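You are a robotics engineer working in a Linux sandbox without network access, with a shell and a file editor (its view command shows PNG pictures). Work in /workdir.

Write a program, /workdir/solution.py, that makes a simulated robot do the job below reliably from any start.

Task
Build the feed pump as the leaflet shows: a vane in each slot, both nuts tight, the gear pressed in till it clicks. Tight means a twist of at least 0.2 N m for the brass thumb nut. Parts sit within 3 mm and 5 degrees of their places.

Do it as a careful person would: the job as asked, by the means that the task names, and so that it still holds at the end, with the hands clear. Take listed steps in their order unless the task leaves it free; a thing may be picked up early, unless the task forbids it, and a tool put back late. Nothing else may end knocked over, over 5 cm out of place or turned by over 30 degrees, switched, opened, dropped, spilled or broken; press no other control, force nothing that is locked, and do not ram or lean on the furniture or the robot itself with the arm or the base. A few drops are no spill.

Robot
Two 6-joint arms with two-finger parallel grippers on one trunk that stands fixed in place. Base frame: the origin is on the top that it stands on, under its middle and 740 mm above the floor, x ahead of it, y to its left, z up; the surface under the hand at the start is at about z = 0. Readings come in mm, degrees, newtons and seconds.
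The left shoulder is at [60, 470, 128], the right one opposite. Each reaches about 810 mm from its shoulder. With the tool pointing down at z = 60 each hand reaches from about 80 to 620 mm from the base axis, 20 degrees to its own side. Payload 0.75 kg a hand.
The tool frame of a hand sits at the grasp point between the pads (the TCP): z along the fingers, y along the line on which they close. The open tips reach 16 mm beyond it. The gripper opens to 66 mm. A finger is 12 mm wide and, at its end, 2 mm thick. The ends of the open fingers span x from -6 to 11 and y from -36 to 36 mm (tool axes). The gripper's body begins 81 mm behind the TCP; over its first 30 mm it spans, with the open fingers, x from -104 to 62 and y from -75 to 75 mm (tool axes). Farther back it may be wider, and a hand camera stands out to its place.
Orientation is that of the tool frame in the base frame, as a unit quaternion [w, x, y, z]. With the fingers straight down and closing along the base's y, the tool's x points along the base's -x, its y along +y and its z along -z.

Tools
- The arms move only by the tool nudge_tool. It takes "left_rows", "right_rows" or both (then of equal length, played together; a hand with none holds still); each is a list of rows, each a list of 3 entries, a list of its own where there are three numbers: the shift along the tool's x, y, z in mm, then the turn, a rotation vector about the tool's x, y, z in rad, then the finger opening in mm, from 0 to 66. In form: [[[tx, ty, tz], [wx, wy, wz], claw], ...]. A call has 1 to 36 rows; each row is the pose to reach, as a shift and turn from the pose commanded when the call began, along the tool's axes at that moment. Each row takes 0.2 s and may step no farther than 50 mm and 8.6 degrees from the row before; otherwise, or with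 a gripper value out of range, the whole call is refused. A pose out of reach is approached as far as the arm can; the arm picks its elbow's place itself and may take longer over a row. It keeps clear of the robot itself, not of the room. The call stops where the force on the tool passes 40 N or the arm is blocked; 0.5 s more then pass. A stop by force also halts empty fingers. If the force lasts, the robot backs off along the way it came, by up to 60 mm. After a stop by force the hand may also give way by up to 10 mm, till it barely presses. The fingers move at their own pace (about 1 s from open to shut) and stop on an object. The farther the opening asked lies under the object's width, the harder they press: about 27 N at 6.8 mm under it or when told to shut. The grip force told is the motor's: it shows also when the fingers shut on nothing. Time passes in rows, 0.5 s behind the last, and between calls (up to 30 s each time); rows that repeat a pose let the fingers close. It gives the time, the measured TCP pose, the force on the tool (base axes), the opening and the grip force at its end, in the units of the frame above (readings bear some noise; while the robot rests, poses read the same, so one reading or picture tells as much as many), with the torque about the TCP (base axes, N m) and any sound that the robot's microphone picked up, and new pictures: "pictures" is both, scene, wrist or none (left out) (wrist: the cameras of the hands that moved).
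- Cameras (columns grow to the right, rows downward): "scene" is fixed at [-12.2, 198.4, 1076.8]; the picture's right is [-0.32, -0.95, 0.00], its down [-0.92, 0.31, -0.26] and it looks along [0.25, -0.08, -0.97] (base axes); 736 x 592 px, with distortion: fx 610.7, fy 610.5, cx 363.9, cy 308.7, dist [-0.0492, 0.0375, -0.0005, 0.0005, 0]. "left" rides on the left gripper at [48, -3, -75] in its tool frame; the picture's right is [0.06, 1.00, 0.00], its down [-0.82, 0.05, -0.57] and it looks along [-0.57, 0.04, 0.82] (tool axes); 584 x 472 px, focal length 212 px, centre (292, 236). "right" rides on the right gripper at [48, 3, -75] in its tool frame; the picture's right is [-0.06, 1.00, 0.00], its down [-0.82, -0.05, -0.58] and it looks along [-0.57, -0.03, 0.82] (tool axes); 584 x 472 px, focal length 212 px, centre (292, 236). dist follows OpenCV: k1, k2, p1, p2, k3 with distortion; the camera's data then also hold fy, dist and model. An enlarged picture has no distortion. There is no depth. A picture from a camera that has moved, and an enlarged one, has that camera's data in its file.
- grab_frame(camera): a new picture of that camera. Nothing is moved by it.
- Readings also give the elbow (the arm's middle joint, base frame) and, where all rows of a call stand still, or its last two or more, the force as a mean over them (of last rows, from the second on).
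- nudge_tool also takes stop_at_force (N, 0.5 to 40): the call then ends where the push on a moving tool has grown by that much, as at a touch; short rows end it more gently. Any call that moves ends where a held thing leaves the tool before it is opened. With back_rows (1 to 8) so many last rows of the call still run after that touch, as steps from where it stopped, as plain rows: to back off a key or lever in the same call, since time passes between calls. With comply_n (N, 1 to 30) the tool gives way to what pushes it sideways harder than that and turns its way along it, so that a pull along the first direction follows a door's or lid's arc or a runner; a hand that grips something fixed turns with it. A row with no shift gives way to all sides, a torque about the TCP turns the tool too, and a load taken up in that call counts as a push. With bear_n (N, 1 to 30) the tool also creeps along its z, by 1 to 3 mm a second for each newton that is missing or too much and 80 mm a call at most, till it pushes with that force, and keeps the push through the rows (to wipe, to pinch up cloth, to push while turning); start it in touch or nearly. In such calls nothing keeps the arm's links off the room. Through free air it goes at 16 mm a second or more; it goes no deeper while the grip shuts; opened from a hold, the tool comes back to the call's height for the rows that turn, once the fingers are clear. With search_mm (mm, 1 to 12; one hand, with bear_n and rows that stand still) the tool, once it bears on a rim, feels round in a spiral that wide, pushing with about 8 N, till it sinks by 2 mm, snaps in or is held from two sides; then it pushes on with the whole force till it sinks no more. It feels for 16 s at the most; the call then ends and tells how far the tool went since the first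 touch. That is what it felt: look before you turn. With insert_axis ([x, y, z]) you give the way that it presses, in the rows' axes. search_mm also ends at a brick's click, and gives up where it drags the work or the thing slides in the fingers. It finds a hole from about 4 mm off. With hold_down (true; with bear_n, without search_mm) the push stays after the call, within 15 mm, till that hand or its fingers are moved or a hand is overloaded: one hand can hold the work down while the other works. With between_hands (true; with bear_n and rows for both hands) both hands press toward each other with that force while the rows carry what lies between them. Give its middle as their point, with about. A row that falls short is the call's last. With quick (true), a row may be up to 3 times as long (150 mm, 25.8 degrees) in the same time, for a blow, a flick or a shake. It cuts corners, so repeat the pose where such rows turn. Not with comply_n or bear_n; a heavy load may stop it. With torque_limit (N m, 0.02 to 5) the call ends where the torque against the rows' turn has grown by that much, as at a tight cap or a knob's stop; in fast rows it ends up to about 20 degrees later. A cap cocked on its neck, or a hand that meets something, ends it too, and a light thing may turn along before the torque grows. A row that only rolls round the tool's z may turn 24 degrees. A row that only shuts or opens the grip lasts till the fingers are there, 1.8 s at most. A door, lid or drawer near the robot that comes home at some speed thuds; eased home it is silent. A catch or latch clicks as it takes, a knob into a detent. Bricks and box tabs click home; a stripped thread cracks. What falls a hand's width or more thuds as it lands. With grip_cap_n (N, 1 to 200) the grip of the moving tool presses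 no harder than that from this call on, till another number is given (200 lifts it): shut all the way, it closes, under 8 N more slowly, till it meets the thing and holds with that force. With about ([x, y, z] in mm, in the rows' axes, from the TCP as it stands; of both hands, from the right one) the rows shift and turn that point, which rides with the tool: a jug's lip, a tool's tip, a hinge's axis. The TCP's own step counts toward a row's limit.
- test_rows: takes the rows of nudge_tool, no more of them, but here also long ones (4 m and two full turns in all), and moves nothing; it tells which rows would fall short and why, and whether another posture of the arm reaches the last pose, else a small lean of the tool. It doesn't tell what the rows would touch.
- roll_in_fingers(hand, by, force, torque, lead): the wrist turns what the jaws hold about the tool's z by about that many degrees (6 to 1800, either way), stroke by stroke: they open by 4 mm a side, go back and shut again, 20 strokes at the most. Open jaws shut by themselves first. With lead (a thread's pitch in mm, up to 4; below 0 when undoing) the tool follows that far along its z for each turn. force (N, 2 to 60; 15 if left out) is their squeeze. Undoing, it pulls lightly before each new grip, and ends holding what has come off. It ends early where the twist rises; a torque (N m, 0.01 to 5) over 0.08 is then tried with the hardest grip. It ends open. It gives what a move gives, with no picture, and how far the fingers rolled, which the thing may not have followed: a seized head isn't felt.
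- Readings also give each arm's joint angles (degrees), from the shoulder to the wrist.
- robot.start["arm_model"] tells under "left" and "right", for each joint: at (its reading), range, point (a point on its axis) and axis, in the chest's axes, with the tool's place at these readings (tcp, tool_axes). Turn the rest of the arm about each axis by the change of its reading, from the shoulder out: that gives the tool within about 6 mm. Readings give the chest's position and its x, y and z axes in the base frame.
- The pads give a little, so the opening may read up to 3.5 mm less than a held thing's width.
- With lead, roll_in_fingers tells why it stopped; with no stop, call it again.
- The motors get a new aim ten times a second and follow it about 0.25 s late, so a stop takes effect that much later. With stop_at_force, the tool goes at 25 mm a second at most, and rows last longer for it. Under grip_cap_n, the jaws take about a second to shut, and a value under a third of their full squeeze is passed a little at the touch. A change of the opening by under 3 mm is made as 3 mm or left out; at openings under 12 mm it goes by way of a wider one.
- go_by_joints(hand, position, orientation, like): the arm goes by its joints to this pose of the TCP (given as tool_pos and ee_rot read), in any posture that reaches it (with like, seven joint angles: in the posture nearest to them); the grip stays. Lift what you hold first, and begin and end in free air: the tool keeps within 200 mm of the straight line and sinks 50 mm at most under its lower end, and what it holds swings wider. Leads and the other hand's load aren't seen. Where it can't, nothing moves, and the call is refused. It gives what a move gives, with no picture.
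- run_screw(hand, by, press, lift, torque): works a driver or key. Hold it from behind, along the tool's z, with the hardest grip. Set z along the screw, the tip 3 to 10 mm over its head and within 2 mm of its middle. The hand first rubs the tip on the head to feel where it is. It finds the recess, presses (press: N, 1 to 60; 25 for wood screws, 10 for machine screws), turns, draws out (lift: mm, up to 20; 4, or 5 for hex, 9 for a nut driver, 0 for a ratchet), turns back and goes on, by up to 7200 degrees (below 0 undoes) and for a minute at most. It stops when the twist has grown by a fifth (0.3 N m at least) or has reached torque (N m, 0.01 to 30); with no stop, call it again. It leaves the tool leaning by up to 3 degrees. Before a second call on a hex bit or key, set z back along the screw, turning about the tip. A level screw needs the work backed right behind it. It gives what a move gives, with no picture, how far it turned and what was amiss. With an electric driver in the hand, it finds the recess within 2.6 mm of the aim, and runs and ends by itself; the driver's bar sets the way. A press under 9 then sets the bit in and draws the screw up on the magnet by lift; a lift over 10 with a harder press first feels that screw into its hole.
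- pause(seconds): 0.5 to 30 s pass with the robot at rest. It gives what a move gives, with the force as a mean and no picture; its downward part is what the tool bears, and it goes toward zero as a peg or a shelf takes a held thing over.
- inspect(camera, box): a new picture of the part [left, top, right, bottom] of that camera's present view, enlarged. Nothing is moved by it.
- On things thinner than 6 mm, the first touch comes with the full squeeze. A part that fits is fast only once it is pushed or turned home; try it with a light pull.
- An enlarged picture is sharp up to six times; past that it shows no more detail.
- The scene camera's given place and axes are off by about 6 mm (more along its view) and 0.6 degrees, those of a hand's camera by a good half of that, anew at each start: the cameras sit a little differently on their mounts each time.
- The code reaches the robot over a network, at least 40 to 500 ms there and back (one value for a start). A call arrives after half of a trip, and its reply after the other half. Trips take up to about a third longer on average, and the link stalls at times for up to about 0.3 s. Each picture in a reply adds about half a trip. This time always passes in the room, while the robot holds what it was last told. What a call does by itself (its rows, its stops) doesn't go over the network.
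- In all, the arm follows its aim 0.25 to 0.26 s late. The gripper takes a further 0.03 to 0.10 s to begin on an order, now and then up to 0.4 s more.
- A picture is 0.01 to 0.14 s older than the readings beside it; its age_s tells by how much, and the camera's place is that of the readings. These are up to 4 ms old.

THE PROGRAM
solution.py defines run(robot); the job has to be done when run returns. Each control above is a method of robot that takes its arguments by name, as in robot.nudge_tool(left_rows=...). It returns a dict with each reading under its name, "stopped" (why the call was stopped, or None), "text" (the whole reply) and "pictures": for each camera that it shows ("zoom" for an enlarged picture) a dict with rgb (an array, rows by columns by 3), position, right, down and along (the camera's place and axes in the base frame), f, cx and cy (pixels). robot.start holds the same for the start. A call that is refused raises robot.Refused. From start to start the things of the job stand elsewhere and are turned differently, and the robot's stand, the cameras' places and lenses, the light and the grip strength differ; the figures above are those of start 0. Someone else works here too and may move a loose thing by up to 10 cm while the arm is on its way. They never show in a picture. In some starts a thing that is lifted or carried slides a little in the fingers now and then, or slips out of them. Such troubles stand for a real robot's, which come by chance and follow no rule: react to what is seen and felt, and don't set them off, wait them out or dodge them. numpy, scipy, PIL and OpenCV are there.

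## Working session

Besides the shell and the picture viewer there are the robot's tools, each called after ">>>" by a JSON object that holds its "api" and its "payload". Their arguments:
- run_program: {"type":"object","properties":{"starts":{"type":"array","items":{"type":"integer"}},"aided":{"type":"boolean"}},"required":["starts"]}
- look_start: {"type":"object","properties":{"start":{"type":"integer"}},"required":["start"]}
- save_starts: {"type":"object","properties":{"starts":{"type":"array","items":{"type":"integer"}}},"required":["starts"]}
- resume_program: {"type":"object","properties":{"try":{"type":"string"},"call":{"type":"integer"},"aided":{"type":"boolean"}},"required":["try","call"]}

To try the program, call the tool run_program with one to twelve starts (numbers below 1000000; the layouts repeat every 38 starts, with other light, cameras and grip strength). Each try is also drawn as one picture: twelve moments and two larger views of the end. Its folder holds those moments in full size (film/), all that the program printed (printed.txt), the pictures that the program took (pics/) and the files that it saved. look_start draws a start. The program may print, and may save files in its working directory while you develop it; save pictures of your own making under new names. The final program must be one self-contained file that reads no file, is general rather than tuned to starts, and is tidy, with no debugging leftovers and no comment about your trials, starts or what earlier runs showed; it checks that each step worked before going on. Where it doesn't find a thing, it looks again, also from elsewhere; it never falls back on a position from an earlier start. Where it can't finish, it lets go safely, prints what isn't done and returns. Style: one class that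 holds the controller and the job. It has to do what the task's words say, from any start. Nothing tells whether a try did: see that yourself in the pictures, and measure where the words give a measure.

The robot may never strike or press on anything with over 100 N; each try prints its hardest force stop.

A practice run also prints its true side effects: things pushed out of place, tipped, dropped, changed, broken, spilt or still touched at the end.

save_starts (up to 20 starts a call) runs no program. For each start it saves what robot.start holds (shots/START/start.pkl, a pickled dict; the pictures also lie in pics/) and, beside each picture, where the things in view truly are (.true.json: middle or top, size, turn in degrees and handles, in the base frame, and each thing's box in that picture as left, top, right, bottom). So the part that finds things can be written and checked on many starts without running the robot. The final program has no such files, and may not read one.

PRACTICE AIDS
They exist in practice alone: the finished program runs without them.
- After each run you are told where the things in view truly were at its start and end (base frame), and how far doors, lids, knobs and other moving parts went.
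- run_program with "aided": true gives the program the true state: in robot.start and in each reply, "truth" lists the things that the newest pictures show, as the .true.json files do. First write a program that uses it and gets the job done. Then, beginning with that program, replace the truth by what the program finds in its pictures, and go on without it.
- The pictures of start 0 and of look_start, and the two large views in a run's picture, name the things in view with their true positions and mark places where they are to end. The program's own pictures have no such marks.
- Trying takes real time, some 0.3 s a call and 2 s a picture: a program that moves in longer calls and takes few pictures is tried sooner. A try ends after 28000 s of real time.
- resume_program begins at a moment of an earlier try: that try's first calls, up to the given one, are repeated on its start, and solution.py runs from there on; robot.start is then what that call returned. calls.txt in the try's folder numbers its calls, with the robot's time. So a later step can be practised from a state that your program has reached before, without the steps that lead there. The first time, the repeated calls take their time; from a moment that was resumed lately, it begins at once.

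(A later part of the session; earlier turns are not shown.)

View /workdir/m287.png

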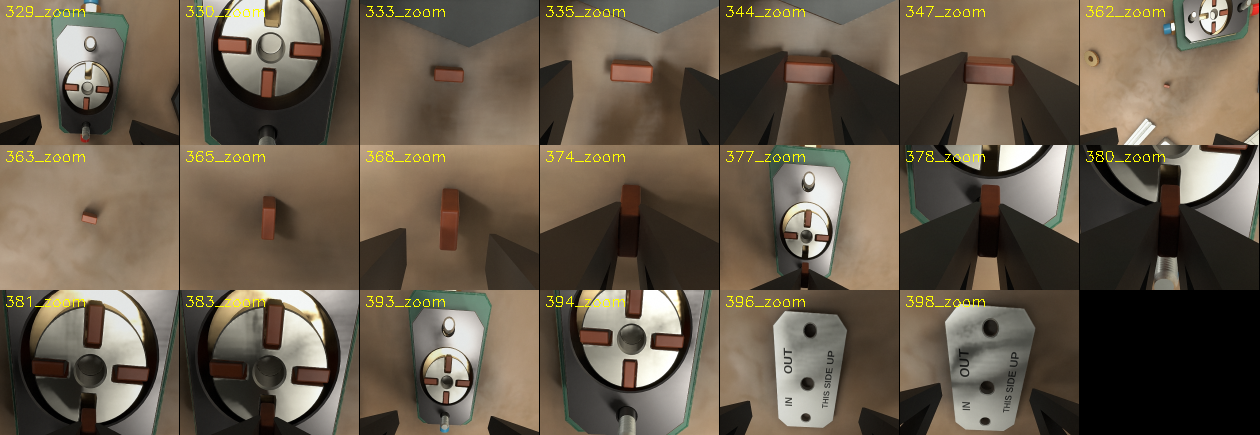

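>>> {"api": "run_program", "payload": {"starts": [297,298,299,300,301,302,303,304,305,306,307,308]}}

```text
start 297: the program ran to its end; ended at 1277 s after 776 calls; force stops 0; side effects: none; picture: runs/062_start297/film.png
truly, at the start (base frame, mm): feed pump block middle [168.0, 292.0, 41.0], turned 163.0 degrees; bronze wear plate middle [342.0, 158.0, 15.0], turned -71.0 degrees; pump liner middle [318.0, 61.0, 10.0], turned 0.0 degrees; pump rotor middle [370.0, -288.0, 20.0], turned -60.0 degrees; pump vane middle [422.0, 97.0, 10.0], turned -76.0 degrees; pump vane middle [248.0, -142.0, 10.0], turned 20.0 degrees; pump vane middle [220.0, 13.0, 10.0], turned 149.0 degrees; pump vane middle [194.0, -122.0, 10.0], turned -22.0 degrees; pump cover middle [186.0, 136.0, 5.0], turned -69.0 degrees; brass thumb nut middle [152.0, -291.0, 8.0], turned 122.0 degrees; brass thumb nut middle [301.0, -279.0, 8.0], turned 177.0 degrees; drive gear middle [111.0, 0.0, 21.0], turned -44.0 degrees; plate rest middle [342.0, 158.0, 6.0], turned -71.0 degrees; shaft rack middle [370.0, -150.0, 13.0], turned -90.0 degrees; vane rack middle [290.0, -150.0, 6.0], turned -90.0 degrees; leaflet middle [582.0, 68.0, 133.0], turned -87.0 degrees
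truly, at the end (base frame, mm): feed pump block middle [168.0, 292.0, 41.0], turned 162.0 degrees; bronze wear plate middle [168.0, 292.0, 35.0], turned 162.0 degrees; pump liner middle [168.0, 292.0, 47.0], turned -18.0 degrees; pump vane middle [157.0, 295.0, 47.0], turned 160.0 degrees; pump cover middle [169.0, 292.0, 62.0], turned 162.0 degrees; brass thumb nut middle [203.0, 281.0, 74.0], turned 108.0 degrees; brass thumb nut middle [133.0, 303.0, 74.0], turned 169.0 degrees; drive gear middle [171.0, 291.0, 64.0], turned 26.0 degrees; scrap tray middle [275.0, -565.0, 13.0], turned -90.0 degrees; vane rack middle [290.0, -150.0, 6.0], turned -90.0 degrees; shaft rack middle [370.0, -150.0, 13.0], turned -90.0 degrees
Setback: the liner is not where it was
The pump is built.

start 298: the program ran to its end; ended at 1366 s after 809 calls; force stops 0; side effects: none; picture: runs/062_start298/film.png
truly, at the start (base frame, mm): feed pump block middle [91.0, 232.0, 41.0], turned 0.0 degrees; bronze wear plate middle [358.0, 388.0, 15.0], turned -98.0 degrees; pump liner middle [382.0, 220.0, 10.0], turned 89.0 degrees; pump rotor middle [312.0, 75.0, 20.0], turned 167.0 degrees; pump vane middle [204.0, 95.0, 10.0], turned -34.0 degrees; pump vane middle [179.0, -16.0, 10.0], turned -90.0 degrees; pump vane middle [389.0, 18.0, 10.0], turned 105.0 degrees; pump vane middle [332.0, 157.0, 10.0], turned -80.0 degrees; pump cover middle [259.0, 288.0, 5.0], turned -93.0 degrees; brass thumb nut middle [240.0, 162.0, 8.0], turned 34.0 degrees; brass thumb nut middle [417.0, -101.0, 8.0], turned -33.0 degrees; drive gear middle [237.0, -232.0, 21.0], turned 117.0 degrees; leaflet middle [519.0, -650.0, 133.0], turned -90.0 degrees; scrap tray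 middle [225.0, -465.0, 13.0], turned -90.0 degrees; plate rest middle [358.0, 388.0, 6.0], turned -98.0 degrees; new nozzle middle [225.0, -800.0, 27.0], turned -90.0 degrees
truly, at the end (base frame, mm): feed pump block middle [91.0, 232.0, 41.0], turned -1.0 degrees; bronze wear plate middle [91.0, 231.0, 35.0], turned -1.0 degrees; pump liner middle [91.0, 232.0, 47.0], turned 179.0 degrees; pump rotor middle [88.0, 232.0, 37.0], turned 179.0 degrees; pump vane middle [73.0, 232.0, 47.0], turned -1.0 degrees; pump vane middle [103.0, 231.0, 47.0], turned -2.0 degrees; pump cover middle [90.0, 232.0, 62.0], turned -1.0 degrees; brass thumb nut middle [54.0, 233.0, 74.0], turned -27.0 degrees; brass thumb nut middle [128.0, 231.0, 74.0], turned -56.0 degrees; drive gear middle [88.0, 232.0, 64.0], turned -156.0 degrees; sooty nozzle middle [225.0, -650.0, 121.0], turned -90.0 degrees; scrap tray middle [225.0, -465.0, 13.0], turned -90.0 degrees; leaflet middle [519.0, -650.0, 133.0], turned -90.0 degrees; plate rest middle [358.0, 388.0, 6.0], turned -98.0 degrees; new nozzle middle [225.0, -800.0, 27.0], turned -90.0 degrees
Setback: the nut is not where it was
The pump is built.

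start 299: the program ran to its end; ended at 1219 s after 723 calls; force stops 0; side effects: none; picture: runs/062_start299/film.png
truly, at the start (base frame, mm): feed pump block middle [264.0, -28.0, 41.0], turned 177.0 degrees; bronze wear plate middle [313.0, 231.0, 15.0], turned -80.0 degrees; pump liner middle [108.0, 283.0, 10.0], turned 161.0 degrees; pump rotor middle [175.0, -143.0, 20.0], turned 18.0 degrees; pump vane middle [165.0, 37.0, 10.0], turned 44.0 degrees; pump vane middle [132.0, -262.0, 10.0], turned 152.0 degrees; pump vane middle [161.0, -287.0, 10.0], turned 2.0 degrees; pump vane middle [281.0, -101.0, 10.0], turned 52.0 degrees; pump cover middle [159.0, 161.0, 5.0], turned -111.0 degrees; brass thumb nut middle [305.0, 49.0, 8.0], turned -94.0 degrees; brass thumb nut middle [282.0, -336.0, 8.0], turned 105.0 degrees; drive gear middle [249.0, 121.0, 21.0], turned -119.0 degrees; leaflet middle [543.0, -25.0, 133.0], turned -95.0 degrees; shaft rack middle [320.0, -200.0, 13.0], turned -90.0 degrees; vane rack middle [240.0, -200.0, 6.0], turned -90.0 degrees; plate rest middle [313.0, 231.0, 6.0], turned -80.0 degrees
truly, at the end (base frame, mm): feed pump block middle [264.0, -28.0, 41.0], turned 176.0 degrees; bronze wear plate middle [264.0, -28.0, 35.0], turned 176.0 degrees; pump liner middle [265.0, -28.0, 47.0], turned -4.0 degrees; pump rotor middle [267.0, -29.0, 37.0], turned -2.0 degrees; pump vane middle [268.0, -13.0, 47.0], turned 86.0 degrees; pump cover middle [264.0, -29.0, 62.0], turned 176.0 degrees; brass thumb nut middle [227.0, -26.0, 74.0], turned -174.0 degrees; brass thumb nut middle [301.0, -31.0, 74.0], turned 106.0 degrees; drive gear middle [267.0, -29.0, 64.0], turned -92.0 degrees; scrap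 tray middle [225.0, -615.0, 13.0], turned -90.0 degrees; shaft rack middle [320.0, -200.0, 13.0], turned -90.0 degrees; vane rack middle [240.0, -200.0, 6.0], turned -90.0 degrees
The pump is built.

start 300: the program ran to its end; ended at 1269 s after 659 calls; force stops 0; side effects: none; picture: runs/062_start300/film.png
truly, at the start (base frame, mm): feed pump block middle [404.0, 128.0, 41.0], turned 107.0 degrees; bronze wear plate middle [433.0, 345.0, 15.0], turned -62.0 degrees; pump liner middle [198.0, 191.0, 10.0], turned -76.0 degrees; pump rotor middle [150.0, 79.0, 20.0], turned -148.0 degrees; pump vane middle [447.0, -24.0, 10.0], turned -157.0 degrees; pump vane middle [316.0, 287.0, 10.0], turned -174.0 degrees; pump vane middle [249.0, 23.0, 10.0], turned 132.0 degrees; pump vane middle [63.0, -41.0, 10.0], turned -148.0 degrees; pump cover middle [302.0, 367.0, 5.0], turned 128.0 degrees; brass thumb nut middle [438.0, -100.0, 8.0], turned -75.0 degrees; brass thumb nut middle [292.0, 144.0, 8.0], turned 178.0 degrees; drive gear middle [304.0, 66.0, 21.0], turned 137.0 degrees; plate rest middle [433.0, 345.0, 6.0], turned -62.0 degrees; vane rack middle [290.0, -50.0, 6.0], turned -90.0 degrees; shaft rack middle [370.0, -50.0, 13.0], turned -90.0 degrees; leaflet middle [606.0, 129.0, 133.0], turned -88.0 degrees
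truly, at the end (base frame, mm): feed pump block middle [404.0, 128.0, 41.0], turned 107.0 degrees; bronze wear plate middle [404.0, 128.0, 35.0], turned 107.0 degrees; pump liner middle [404.0, 128.0, 47.0], turned -73.0 degrees; pump vane middle [420.0, 129.0, 47.0], turned -163.0 degrees; pump vane middle [401.0, 139.0, 47.0], turned 106.0 degrees; pump vane middle [410.0, 111.0, 47.0], turned 107.0 degrees; pump cover middle [404.0, 127.0, 62.0], turned 107.0 degrees; brass thumb nut middle [415.0, 92.0, 74.0], turned -78.0 degrees; brass thumb nut middle [393.0, 163.0, 74.0], turned 118.0 degrees; drive gear middle [405.0, 125.0, 64.0], turned 162.0 degrees; sooty nozzle middle [275.0, -650.0, 121.0], turned -90.0 degrees; scrap tray middle [275.0, -465.0, 13.0], turned -90.0 degrees; leaflet middle [569.0, -650.0, 133.0], turned -90.0 degrees; plate rest middle [433.0, 345.0, 6.0], turned -62.0 degrees; new nozzle middle [275.0, -800.0, 27.0], turned -90.0 degrees
Setback: the liner is not where it was
The pump is built.

start 301: the program ran to its end; ended at 1266 s after 710 calls; force stops 0; side effects: none; picture: runs/062_start301/film.png
truly, at the start (base frame, mm): feed pump block middle [319.0, 171.0, 41.0], turned 45.0 degrees; bronze wear plate middle [331.0, 346.0, 15.0], turned -62.0 degrees; pump liner middle [145.0, 252.0, 10.0], turned 78.0 degrees; pump rotor middle [368.0, -185.0, 20.0], turned 178.0 degrees; pump vane middle [117.0, -131.0, 10.0], turned -19.0 degrees; pump vane middle [243.0, 21.0, 10.0], turned -13.0 degrees; pump vane middle [436.0, 99.0, 10.0], turned 93.0 degrees; pump vane middle [326.0, 55.0, 10.0], turned 135.0 degrees; pump cover middle [158.0, 114.0, 5.0], turned 71.0 degrees; brass thumb nut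 middle [137.0, 22.0, 8.0], turned -45.0 degrees; brass thumb nut middle [428.0, -88.0, 8.0], turned 115.0 degrees; drive gear middle [240.0, -208.0, 21.0], turned -153.0 degrees; shaft rack middle [370.0, -50.0, 13.0], turned -90.0 degrees; plate rest middle [331.0, 346.0, 6.0], turned -62.0 degrees; vane rack middle [290.0, -50.0, 6.0], turned -90.0 degrees; leaflet middle [569.0, 65.0, 133.0], turned -89.0 degrees
truly, at the end (base frame, mm): feed pump block middle [319.0, 172.0, 41.0], turned 45.0 degrees; bronze wear plate middle [319.0, 172.0, 35.0], turned 45.0 degrees; pump liner middle [319.0, 172.0, 47.0], turned 45.0 degrees; pump vane middle [328.0, 180.0, 47.0], turned -137.0 degrees; pump vane middle [328.0, 158.0, 47.0], turned 135.0 degrees; pump cover middle [319.0, 171.0, 62.0], turned 45.0 degrees; brass thumb nut middle [344.0, 198.0, 74.0], turned -48.0 degrees; brass thumb nut middle [293.0, 145.0, 74.0], turned -45.0 degrees; drive gear middle [317.0, 169.0, 64.0], turned -176.0 degrees; sooty nozzle middle [275.0, -650.0, 121.0], turned -90.0 degrees; scrap tray middle [275.0, -465.0, 13.0], turned -90.0 degrees; plate rest middle [331.0, 346.0, 6.0], turned -62.0 degrees; leaflet middle [569.0, -650.0, 133.0], turned -90.0 degrees; new nozzle middle [275.0, -800.0, 27.0], turned -90.0 degrees
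The pump is built.

start 302: the program ran to its end; ended at 1221 s after 666 calls; force stops 0; side effects: none; picture: runs/062_start302/film.png
truly, at the start (base frame, mm): feed pump block middle [81.0, 139.0, 41.0], turned 93.0 degrees; bronze wear plate middle [323.0, 367.0, 15.0], turned -129.0 degrees; pump liner middle [310.0, 100.0, 10.0], turned -67.0 degrees; pump rotor middle [486.0, -195.0, 20.0], turned -21.0 degrees; pump vane middle [233.0, 75.0, 10.0], turned -161.0 degrees; pump vane middle [366.0, 262.0, 10.0], turned 157.0 degrees; pump vane middle [210.0, 123.0, 10.0], turned 134.0 degrees; pump vane middle [297.0, -143.0, 10.0], turned -121.0 degrees; pump cover middle [122.0, 335.0, 5.0], turned -6.0 degrees; brass thumb nut middle [202.0, -69.0, 8.0], turned 56.0 degrees; brass thumb nut middle [217.0, 215.0, 8.0], turned 148.0 degrees; drive gear middle [141.0, 9.0, 21.0], turned -68.0 degrees; shaft rack middle [370.0, -50.0, 13.0], turned -90.0 degrees; vane rack middle [290.0, -50.0, 6.0], turned -90.0 degrees; plate rest middle [323.0, 367.0, 6.0], turned -129.0 degrees; leaflet middle [609.0, 168.0, 133.0], turned -107.0 degrees
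truly, at the end (base frame, mm): feed pump block middle [81.0, 139.0, 41.0], turned 93.0 degrees; bronze wear plate middle [81.0, 138.0, 35.0], turned 93.0 degrees; pump liner middle [81.0, 139.0, 47.0], turned -87.0 degrees; pump vane middle [96.0, 136.0, 47.0], turned -177.0 degrees; pump vane middle [82.0, 121.0, 47.0], turned 94.0 degrees; pump vane middle [81.0, 151.0, 47.0], turned 93.0 degrees; pump vane middle [66.0, 134.0, 47.0], turned 3.0 degrees; pump cover middle [81.0, 139.0, 62.0], turned 93.0 degrees; brass thumb nut middle [79.0, 176.0, 74.0], turned 26.0 degrees; brass thumb nut middle [83.0, 102.0, 74.0], turned 56.0 degrees; drive gear middle [81.0, 135.0, 64.0], turned -77.0 degrees; sooty nozzle middle [275.0, -650.0, 121.0], turned -90.0 degrees; scrap tray middle [275.0, -465.0, 13.0], turned -90.0 degrees; plate rest middle [324.0, 367.0, 6.0], turned -129.0 degrees; leaflet middle [569.0, -650.0, 133.0], turned -90.0 degrees; new nozzle middle [275.0, -800.0, 27.0], turned -90.0 degrees
The pump is built.

start 303: the program ran to its end; ended at 1433 s after 861 calls; force stops 0; side effects: none; picture: runs/062_start303/film.png
truly, at the start (base frame, mm): feed pump block middle [286.0, 94.0, 41.0], turned -87.0 degrees; bronze wear plate middle [389.0, 160.0, 15.0], turned -112.0 degrees; pump liner middle [320.0, 370.0, 10.0], turned -103.0 degrees; pump rotor middle [158.0, -12.0, 20.0], turned -9.0 degrees; pump vane middle [157.0, -249.0, 10.0], turned 8.0 degrees; pump vane middle [419.0, 50.0, 10.0], turned 108.0 degrees; pump vane middle [232.0, -109.0, 10.0], turned -56.0 degrees; pump vane middle [187.0, -174.0, 10.0], turned -167.0 degrees; pump cover middle [191.0, 326.0, 5.0], turned 126.0 degrees; brass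 thumb nut middle [367.0, -19.0, 8.0], turned 106.0 degrees; brass thumb nut middle [153.0, 158.0, 8.0], turned 73.0 degrees; drive gear middle [446.0, -238.0, 21.0], turned -66.0 degrees; shaft rack middle [370.0, -150.0, 13.0], turned -90.0 degrees; vane rack middle [290.0, -150.0, 6.0], turned -90.0 degrees; plate rest middle [389.0, 160.0, 6.0], turned -112.0 degrees; leaflet middle [594.0, 25.0, 133.0], turned -94.0 degrees
truly, at the end (base frame, mm): feed pump block middle [286.0, 94.0, 41.0], turned -88.0 degrees; bronze wear plate middle [286.0, 94.0, 35.0], turned -88.0 degrees; pump liner middle [286.0, 94.0, 47.0], turned -88.0 degrees; pump rotor middle [286.0, 97.0, 37.0], turned 0.0 degrees; pump vane middle [286.0, 82.0, 47.0], turned -88.0 degrees; pump vane middle [286.0, 112.0, 47.0], turned 92.0 degrees; pump vane middle [270.0, 97.0, 47.0], turned -180.0 degrees; pump cover middle [287.0, 93.0, 62.0], turned -88.0 degrees; brass thumb nut middle [288.0, 57.0, 74.0], turned 61.0 degrees; brass thumb nut middle [285.0, 131.0, 74.0], turned -9.0 degrees; drive gear middle [286.0, 97.0, 64.0], turned -33.0 degrees; scrap tray middle [275.0, -565.0, 13.0], turned -90.0 degrees; vane rack middle [290.0, -150.0, 6.0], turned -90.0 degrees; shaft rack middle [370.0, -150.0, 13.0], turned -90.0 degrees
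Setback: the rotor is not where it was
The pump is built.

start 304: the program ran to its end; ended at 1569 s after 884 calls; force stops 0; side effects: none; picture: runs/062_start304/film.png
truly, at the start (base frame, mm): feed pump block middle [340.0, 167.0, 41.0], turned -131.0 degrees; bronze wear plate middle [391.0, 395.0, 15.0], turned -77.0 degrees; pump liner middle [203.0, 336.0, 10.0], turned -86.0 degrees; pump rotor middle [440.0, -156.0, 20.0], turned 142.0 degrees; pump vane middle [216.0, -57.0, 10.0], turned -131.0 degrees; pump vane middle [224.0, 147.0, 10.0], turned 92.0 degrees; pump vane middle [88.0, 6.0, 10.0], turned -150.0 degrees; pump vane middle [230.0, 193.0, 10.0], turned 45.0 degrees; pump cover middle [135.0, 141.0, 5.0], turned 168.0 degrees; brass thumb nut middle [169.0, -8.0, 8.0], turned -122.0 degrees; brass thumb nut middle [441.0, 9.0, 8.0], turned -14.0 degrees; drive gear middle [199.0, -130.0, 21.0], turned 156.0 degrees; shaft rack middle [370.0, -50.0, 13.0], turned -90.0 degrees; vane rack middle [290.0, -50.0, 6.0], turned -90.0 degrees; leaflet middle [581.0, 159.0, 133.0], turned -88.0 degrees; plate rest middle [391.0, 395.0, 6.0], turned -77.0 degrees
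truly, at the end (base frame, mm): feed pump block middle [356.0, 165.0, 41.0], turned -143.0 degrees; bronze wear plate middle [356.0, 166.0, 35.0], turned -144.0 degrees; pump liner middle [356.0, 165.0, 47.0], turned -144.0 degrees; pump rotor middle [359.0, 167.0, 37.0], turned 126.0 degrees; pump vane middle [370.0, 175.0, 47.0], turned -143.0 degrees; pump vane middle [368.0, 154.0, 47.0], turned 126.0 degrees; pump vane middle [351.0, 179.0, 47.0], turned 126.0 degrees; pump cover middle [356.0, 165.0, 62.0], turned -144.0 degrees; brass thumb nut middle [386.0, 187.0, 74.0], turned -115.0 degrees; brass thumb nut middle [327.0, 143.0, 74.0], turned 28.0 degrees; drive gear middle [359.0, 167.0, 64.0], turned -111.0 degrees; sooty nozzle middle [275.0, -650.0, 121.0], turned -90.0 degrees; scrap tray middle [275.0, -465.0, 13.0], turned -90.0 degrees; plate rest middle [391.0, 395.0, 6.0], turned -77.0 degrees; leaflet middle [569.0, -650.0, 133.0], turned -90.0 degrees; new nozzle middle [275.0, -800.0, 27.0], turned -90.0 degrees
Setback: the vane is not where it was
Setback: stopped in row 5 (left hand): the held thing left the tool; the commanded pose is now the measured one
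Setback: stopped in row 4 (left hand): the held thing left the tool; the commanded pose is now the measured one
Setback: stopped in row 4 (left hand): the held thing left the tool; the commanded pose is now the measured one
Setback: the nut slipped out
The pump is built.

start 305: the program ran to its end; ended at 1428 s after 666 calls; force stops 0; side effects: none; picture: runs/062_start305/film.png
truly, at the start (base frame, mm): feed pump block middle [300.0, 100.0, 41.0], turned -90.0 degrees; bronze wear plate middle [393.0, 257.0, 15.0], turned -91.0 degrees; pump liner middle [248.0, 299.0, 10.0], turned -87.0 degrees; pump rotor middle [437.0, 132.0, 20.0], turned 56.0 degrees; pump vane middle [434.0, -129.0, 10.0], turned -114.0 degrees; pump vane middle [163.0, -78.0, 10.0], turned -10.0 degrees; pump vane middle [215.0, 9.0, 10.0], turned 50.0 degrees; pump vane middle [48.0, 54.0, 10.0], turned -28.0 degrees; pump cover middle [139.0, 159.0, 5.0], turned 141.0 degrees; brass thumb nut middle [408.0, 3.0, 8.0], turned -41.0 degrees; brass thumb nut middle [233.0, -48.0, 8.0], turned -77.0 degrees; drive gear middle [381.0, 64.0, 21.0], turned -170.0 degrees; shaft rack middle [370.0, -100.0, 13.0], turned -90.0 degrees; vane rack middle [290.0, -100.0, 6.0], turned -90.0 degrees; plate rest middle [393.0, 257.0, 6.0], turned -91.0 degrees; leaflet middle [597.0, 129.0, 133.0], turned -86.0 degrees
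truly, at the end (base frame, mm): feed pump block middle [300.0, 100.0, 41.0], turned -90.0 degrees; bronze wear plate middle [300.0, 100.0, 35.0], turned -91.0 degrees; pump liner middle [300.0, 101.0, 47.0], turned -91.0 degrees; pump rotor middle [300.0, 103.0, 37.0], turned 89.0 degrees; pump cover middle [300.0, 100.0, 62.0], turned -91.0 degrees; brass thumb nut middle [300.0, 63.0, 74.0], turned -65.0 degrees; brass thumb nut middle [300.0, 137.0, 74.0], turned -91.0 degrees; drive gear middle [300.0, 103.0, 64.0], turned -170.0 degrees; scrap tray middle [275.0, -515.0, 13.0], turned -90.0 degrees; sooty nozzle middle [275.0, -700.0, 121.0], turned -90.0 degrees; leaflet middle [569.0, -700.0, 133.0], turned -90.0 degrees
Setback: the fingers did not get hold of the vane
The pump is built.

start 306: the program ran to its end; ended at 1426 s after 736 calls; force stops 0; side effects: none; picture: runs/062_start306/film.png
truly, at the start (base frame, mm): feed pump block middle [254.0, 116.0, 41.0], turned -92.0 degrees; bronze wear plate middle [351.0, 233.0, 15.0], turned -86.0 degrees; pump liner middle [282.0, -58.0, 10.0], turned -81.0 degrees; pump rotor middle [192.0, -15.0, 20.0], turned -53.0 degrees; pump vane middle [75.0, -221.0, 10.0], turned -29.0 degrees; pump vane middle [138.0, -181.0, 10.0], turned -154.0 degrees; pump vane middle [127.0, -90.0, 10.0], turned -173.0 degrees; pump vane middle [279.0, -221.0, 3.0], turned 77.0 degrees; pump cover middle [125.0, 189.0, 5.0], turned -83.0 degrees; brass thumb nut middle [196.0, -98.0, 8.0], turned 173.0 degrees; brass thumb nut middle [384.0, -167.0, 8.0], turned -16.0 degrees; drive gear middle [256.0, -369.0, 21.0], turned 164.0 degrees; shaft rack middle [320.0, -200.0, 13.0], turned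 -90.0 degrees; plate rest middle [351.0, 233.0, 6.0], turned -86.0 degrees; vane rack middle [254.0, -204.0, 6.0], turned -93.0 degrees; leaflet middle [544.0, 77.0, 133.0], turned -98.0 degrees
truly, at the end (base frame, mm): feed pump block middle [254.0, 116.0, 41.0], turned -93.0 degrees; bronze wear plate middle [254.0, 116.0, 35.0], turned -93.0 degrees; pump liner middle [254.0, 116.0, 47.0], turned -93.0 degrees; pump cover middle [254.0, 116.0, 62.0], turned -93.0 degrees; brass thumb nut middle [256.0, 153.0, 74.0], turned 157.0 degrees; brass thumb nut middle [252.0, 79.0, 74.0], turned 43.0 degrees; drive gear middle [254.0, 119.0, 64.0], turned 2.0 degrees; scrap tray middle [225.0, -615.0, 13.0], turned -90.0 degrees; shaft rack middle [326.0, -199.0, 13.0], turned -91.0 degrees; vane rack middle [253.0, -204.0, 6.0], turned -94.0 degrees
The pump is built.

start 307: the program ran to its end; ended at 1466 s after 717 calls; force stops 0; side effects: none; picture: runs/062_start307/film.png
truly, at the start (base frame, mm): feed pump block middle [250.0, 150.0, 41.0], turned -90.0 degrees; bronze wear plate middle [290.0, 357.0, 15.0], turned -81.0 degrees; pump liner middle [356.0, 125.0, 10.0], turned 28.0 degrees; pump rotor middle [164.0, 111.0, 20.0], turned -139.0 degrees; pump vane middle [137.0, 49.0, 10.0], turned 5.0 degrees; pump vane middle [347.0, 306.0, 10.0], turned 31.0 degrees; pump cover middle [163.0, 351.0, 5.0], turned 118.0 degrees; brass thumb nut middle [165.0, 240.0, 8.0], turned -41.0 degrees; brass thumb nut middle [417.0, -98.0, 8.0], turned 34.0 degrees; drive gear middle [70.0, 86.0, 21.0], turned 17.0 degrees; leaflet middle [519.0, -650.0, 133.0], turned -90.0 degrees; scrap tray middle [225.0, -465.0, 13.0],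 turned -90.0 degrees; plate rest middle [290.0, 357.0, 6.0], turned -81.0 degrees; leaflet middle [560.0, 203.0, 133.0], turned -86.0 degrees; new nozzle middle [225.0, -800.0, 27.0], turned -90.0 degrees
truly, at the end (base frame, mm): feed pump block middle [250.0, 150.0, 41.0], turned -90.0 degrees; bronze wear plate middle [250.0, 150.0, 35.0], turned -90.0 degrees; pump liner middle [251.0, 150.0, 47.0], turned 89.0 degrees; pump vane middle [250.0, 138.0, 47.0], turned -90.0 degrees; pump cover middle [251.0, 150.0, 62.0], turned -90.0 degrees; brass thumb nut middle [250.0, 187.0, 74.0], turned -65.0 degrees; brass thumb nut middle [250.0, 113.0, 74.0], turned -9.0 degrees; drive gear middle [250.0, 153.0, 64.0], turned 45.0 degrees; sooty nozzle middle [225.0, -650.0, 121.0], turned -90.0 degrees; scrap tray middle [225.0, -465.0, 13.0], turned -90.0 degrees; leaflet middle [519.0, -650.0, 133.0], turned -90.0 degrees; plate rest middle [290.0, 357.0, 6.0], turned -81.0 degrees
Setback: the liner is not where it was
Setback: the cover has shifted in the fingers
The pump is built.

start 308: the program ran to its end; ended at 1325 s after 729 calls; force stops 0; side effects: none; picture: runs/062_start308/film.png
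truly, at the start (base frame, mm): feed pump block middle [321.0, 263.0, 41.0], turned 170.0 degrees; bronze wear plate middle [380.0, 401.0, 15.0], turned -62.0 degrees; pump liner middle [261.0, 395.0, 10.0], turned 172.0 degrees; pump rotor middle [425.0, 123.0, 20.0], turned -117.0 degrees; pump vane middle [329.0, -98.0, 10.0], turned -70.0 degrees; pump vane middle [226.0, -85.0, 10.0], turned 164.0 degrees; pump vane middle [461.0, -1.0, 10.0], turned -92.0 degrees; pump vane middle [102.0, 224.0, 10.0], turned 34.0 degrees; pump cover middle [203.0, 133.0, 5.0], turned -31.0 degrees; brass thumb nut middle [303.0, 165.0, 8.0], turned -13.0 degrees; brass thumb nut middle [343.0, 115.0, 8.0], turned 43.0 degrees; drive gear middle [402.0, -152.0, 21.0], turned -22.0 degrees; vane rack middle [290.0, 0.0, 6.0], turned -90.0 degrees; shaft rack middle [370.0, 0.0, 13.0], turned -90.0 degrees; plate rest middle [380.0, 401.0, 6.0], turned -62.0 degrees; leaflet middle [615.0, 198.0, 133.0], turned -96.0 degrees
truly, at the end (base frame, mm): feed pump block middle [321.0, 264.0, 41.0], turned 170.0 degrees; bronze wear plate middle [321.0, 263.0, 35.0], turned 169.0 degrees; pump liner middle [321.0, 263.0, 47.0], turned 169.0 degrees; pump rotor middle [324.0, 263.0, 37.0], turned -102.0 degrees; pump vane middle [320.0, 249.0, 47.0], turned -101.0 degrees; pump vane middle [307.0, 267.0, 47.0], turned -11.0 degrees; pump vane middle [327.0, 278.0, 47.0], turned -101.0 degrees; pump cover middle [321.0, 263.0, 62.0], turned 170.0 degrees; brass thumb nut middle [357.0, 257.0, 74.0], turned -46.0 degrees; brass thumb nut middle [284.0, 270.0, 74.0], turned 36.0 degrees; drive gear middle [324.0, 263.0, 64.0], turned 26.0 degrees; sooty nozzle middle [275.0, -600.0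, 121.0], turned -90.0 degrees; scrap tray middle [275.0, -415.0, 13.0], turned -90.0 degrees; plate rest middle [380.0, 401.0, 6.0], turned -62.0 degrees; leaflet middle [569.0, -600.0, 133.0], turned -90.0 degrees; new nozzle middle [275.0, -750.0, 27.0], turned -90.0 degrees
Setback: the liner is not where it was
The pump is built.
```

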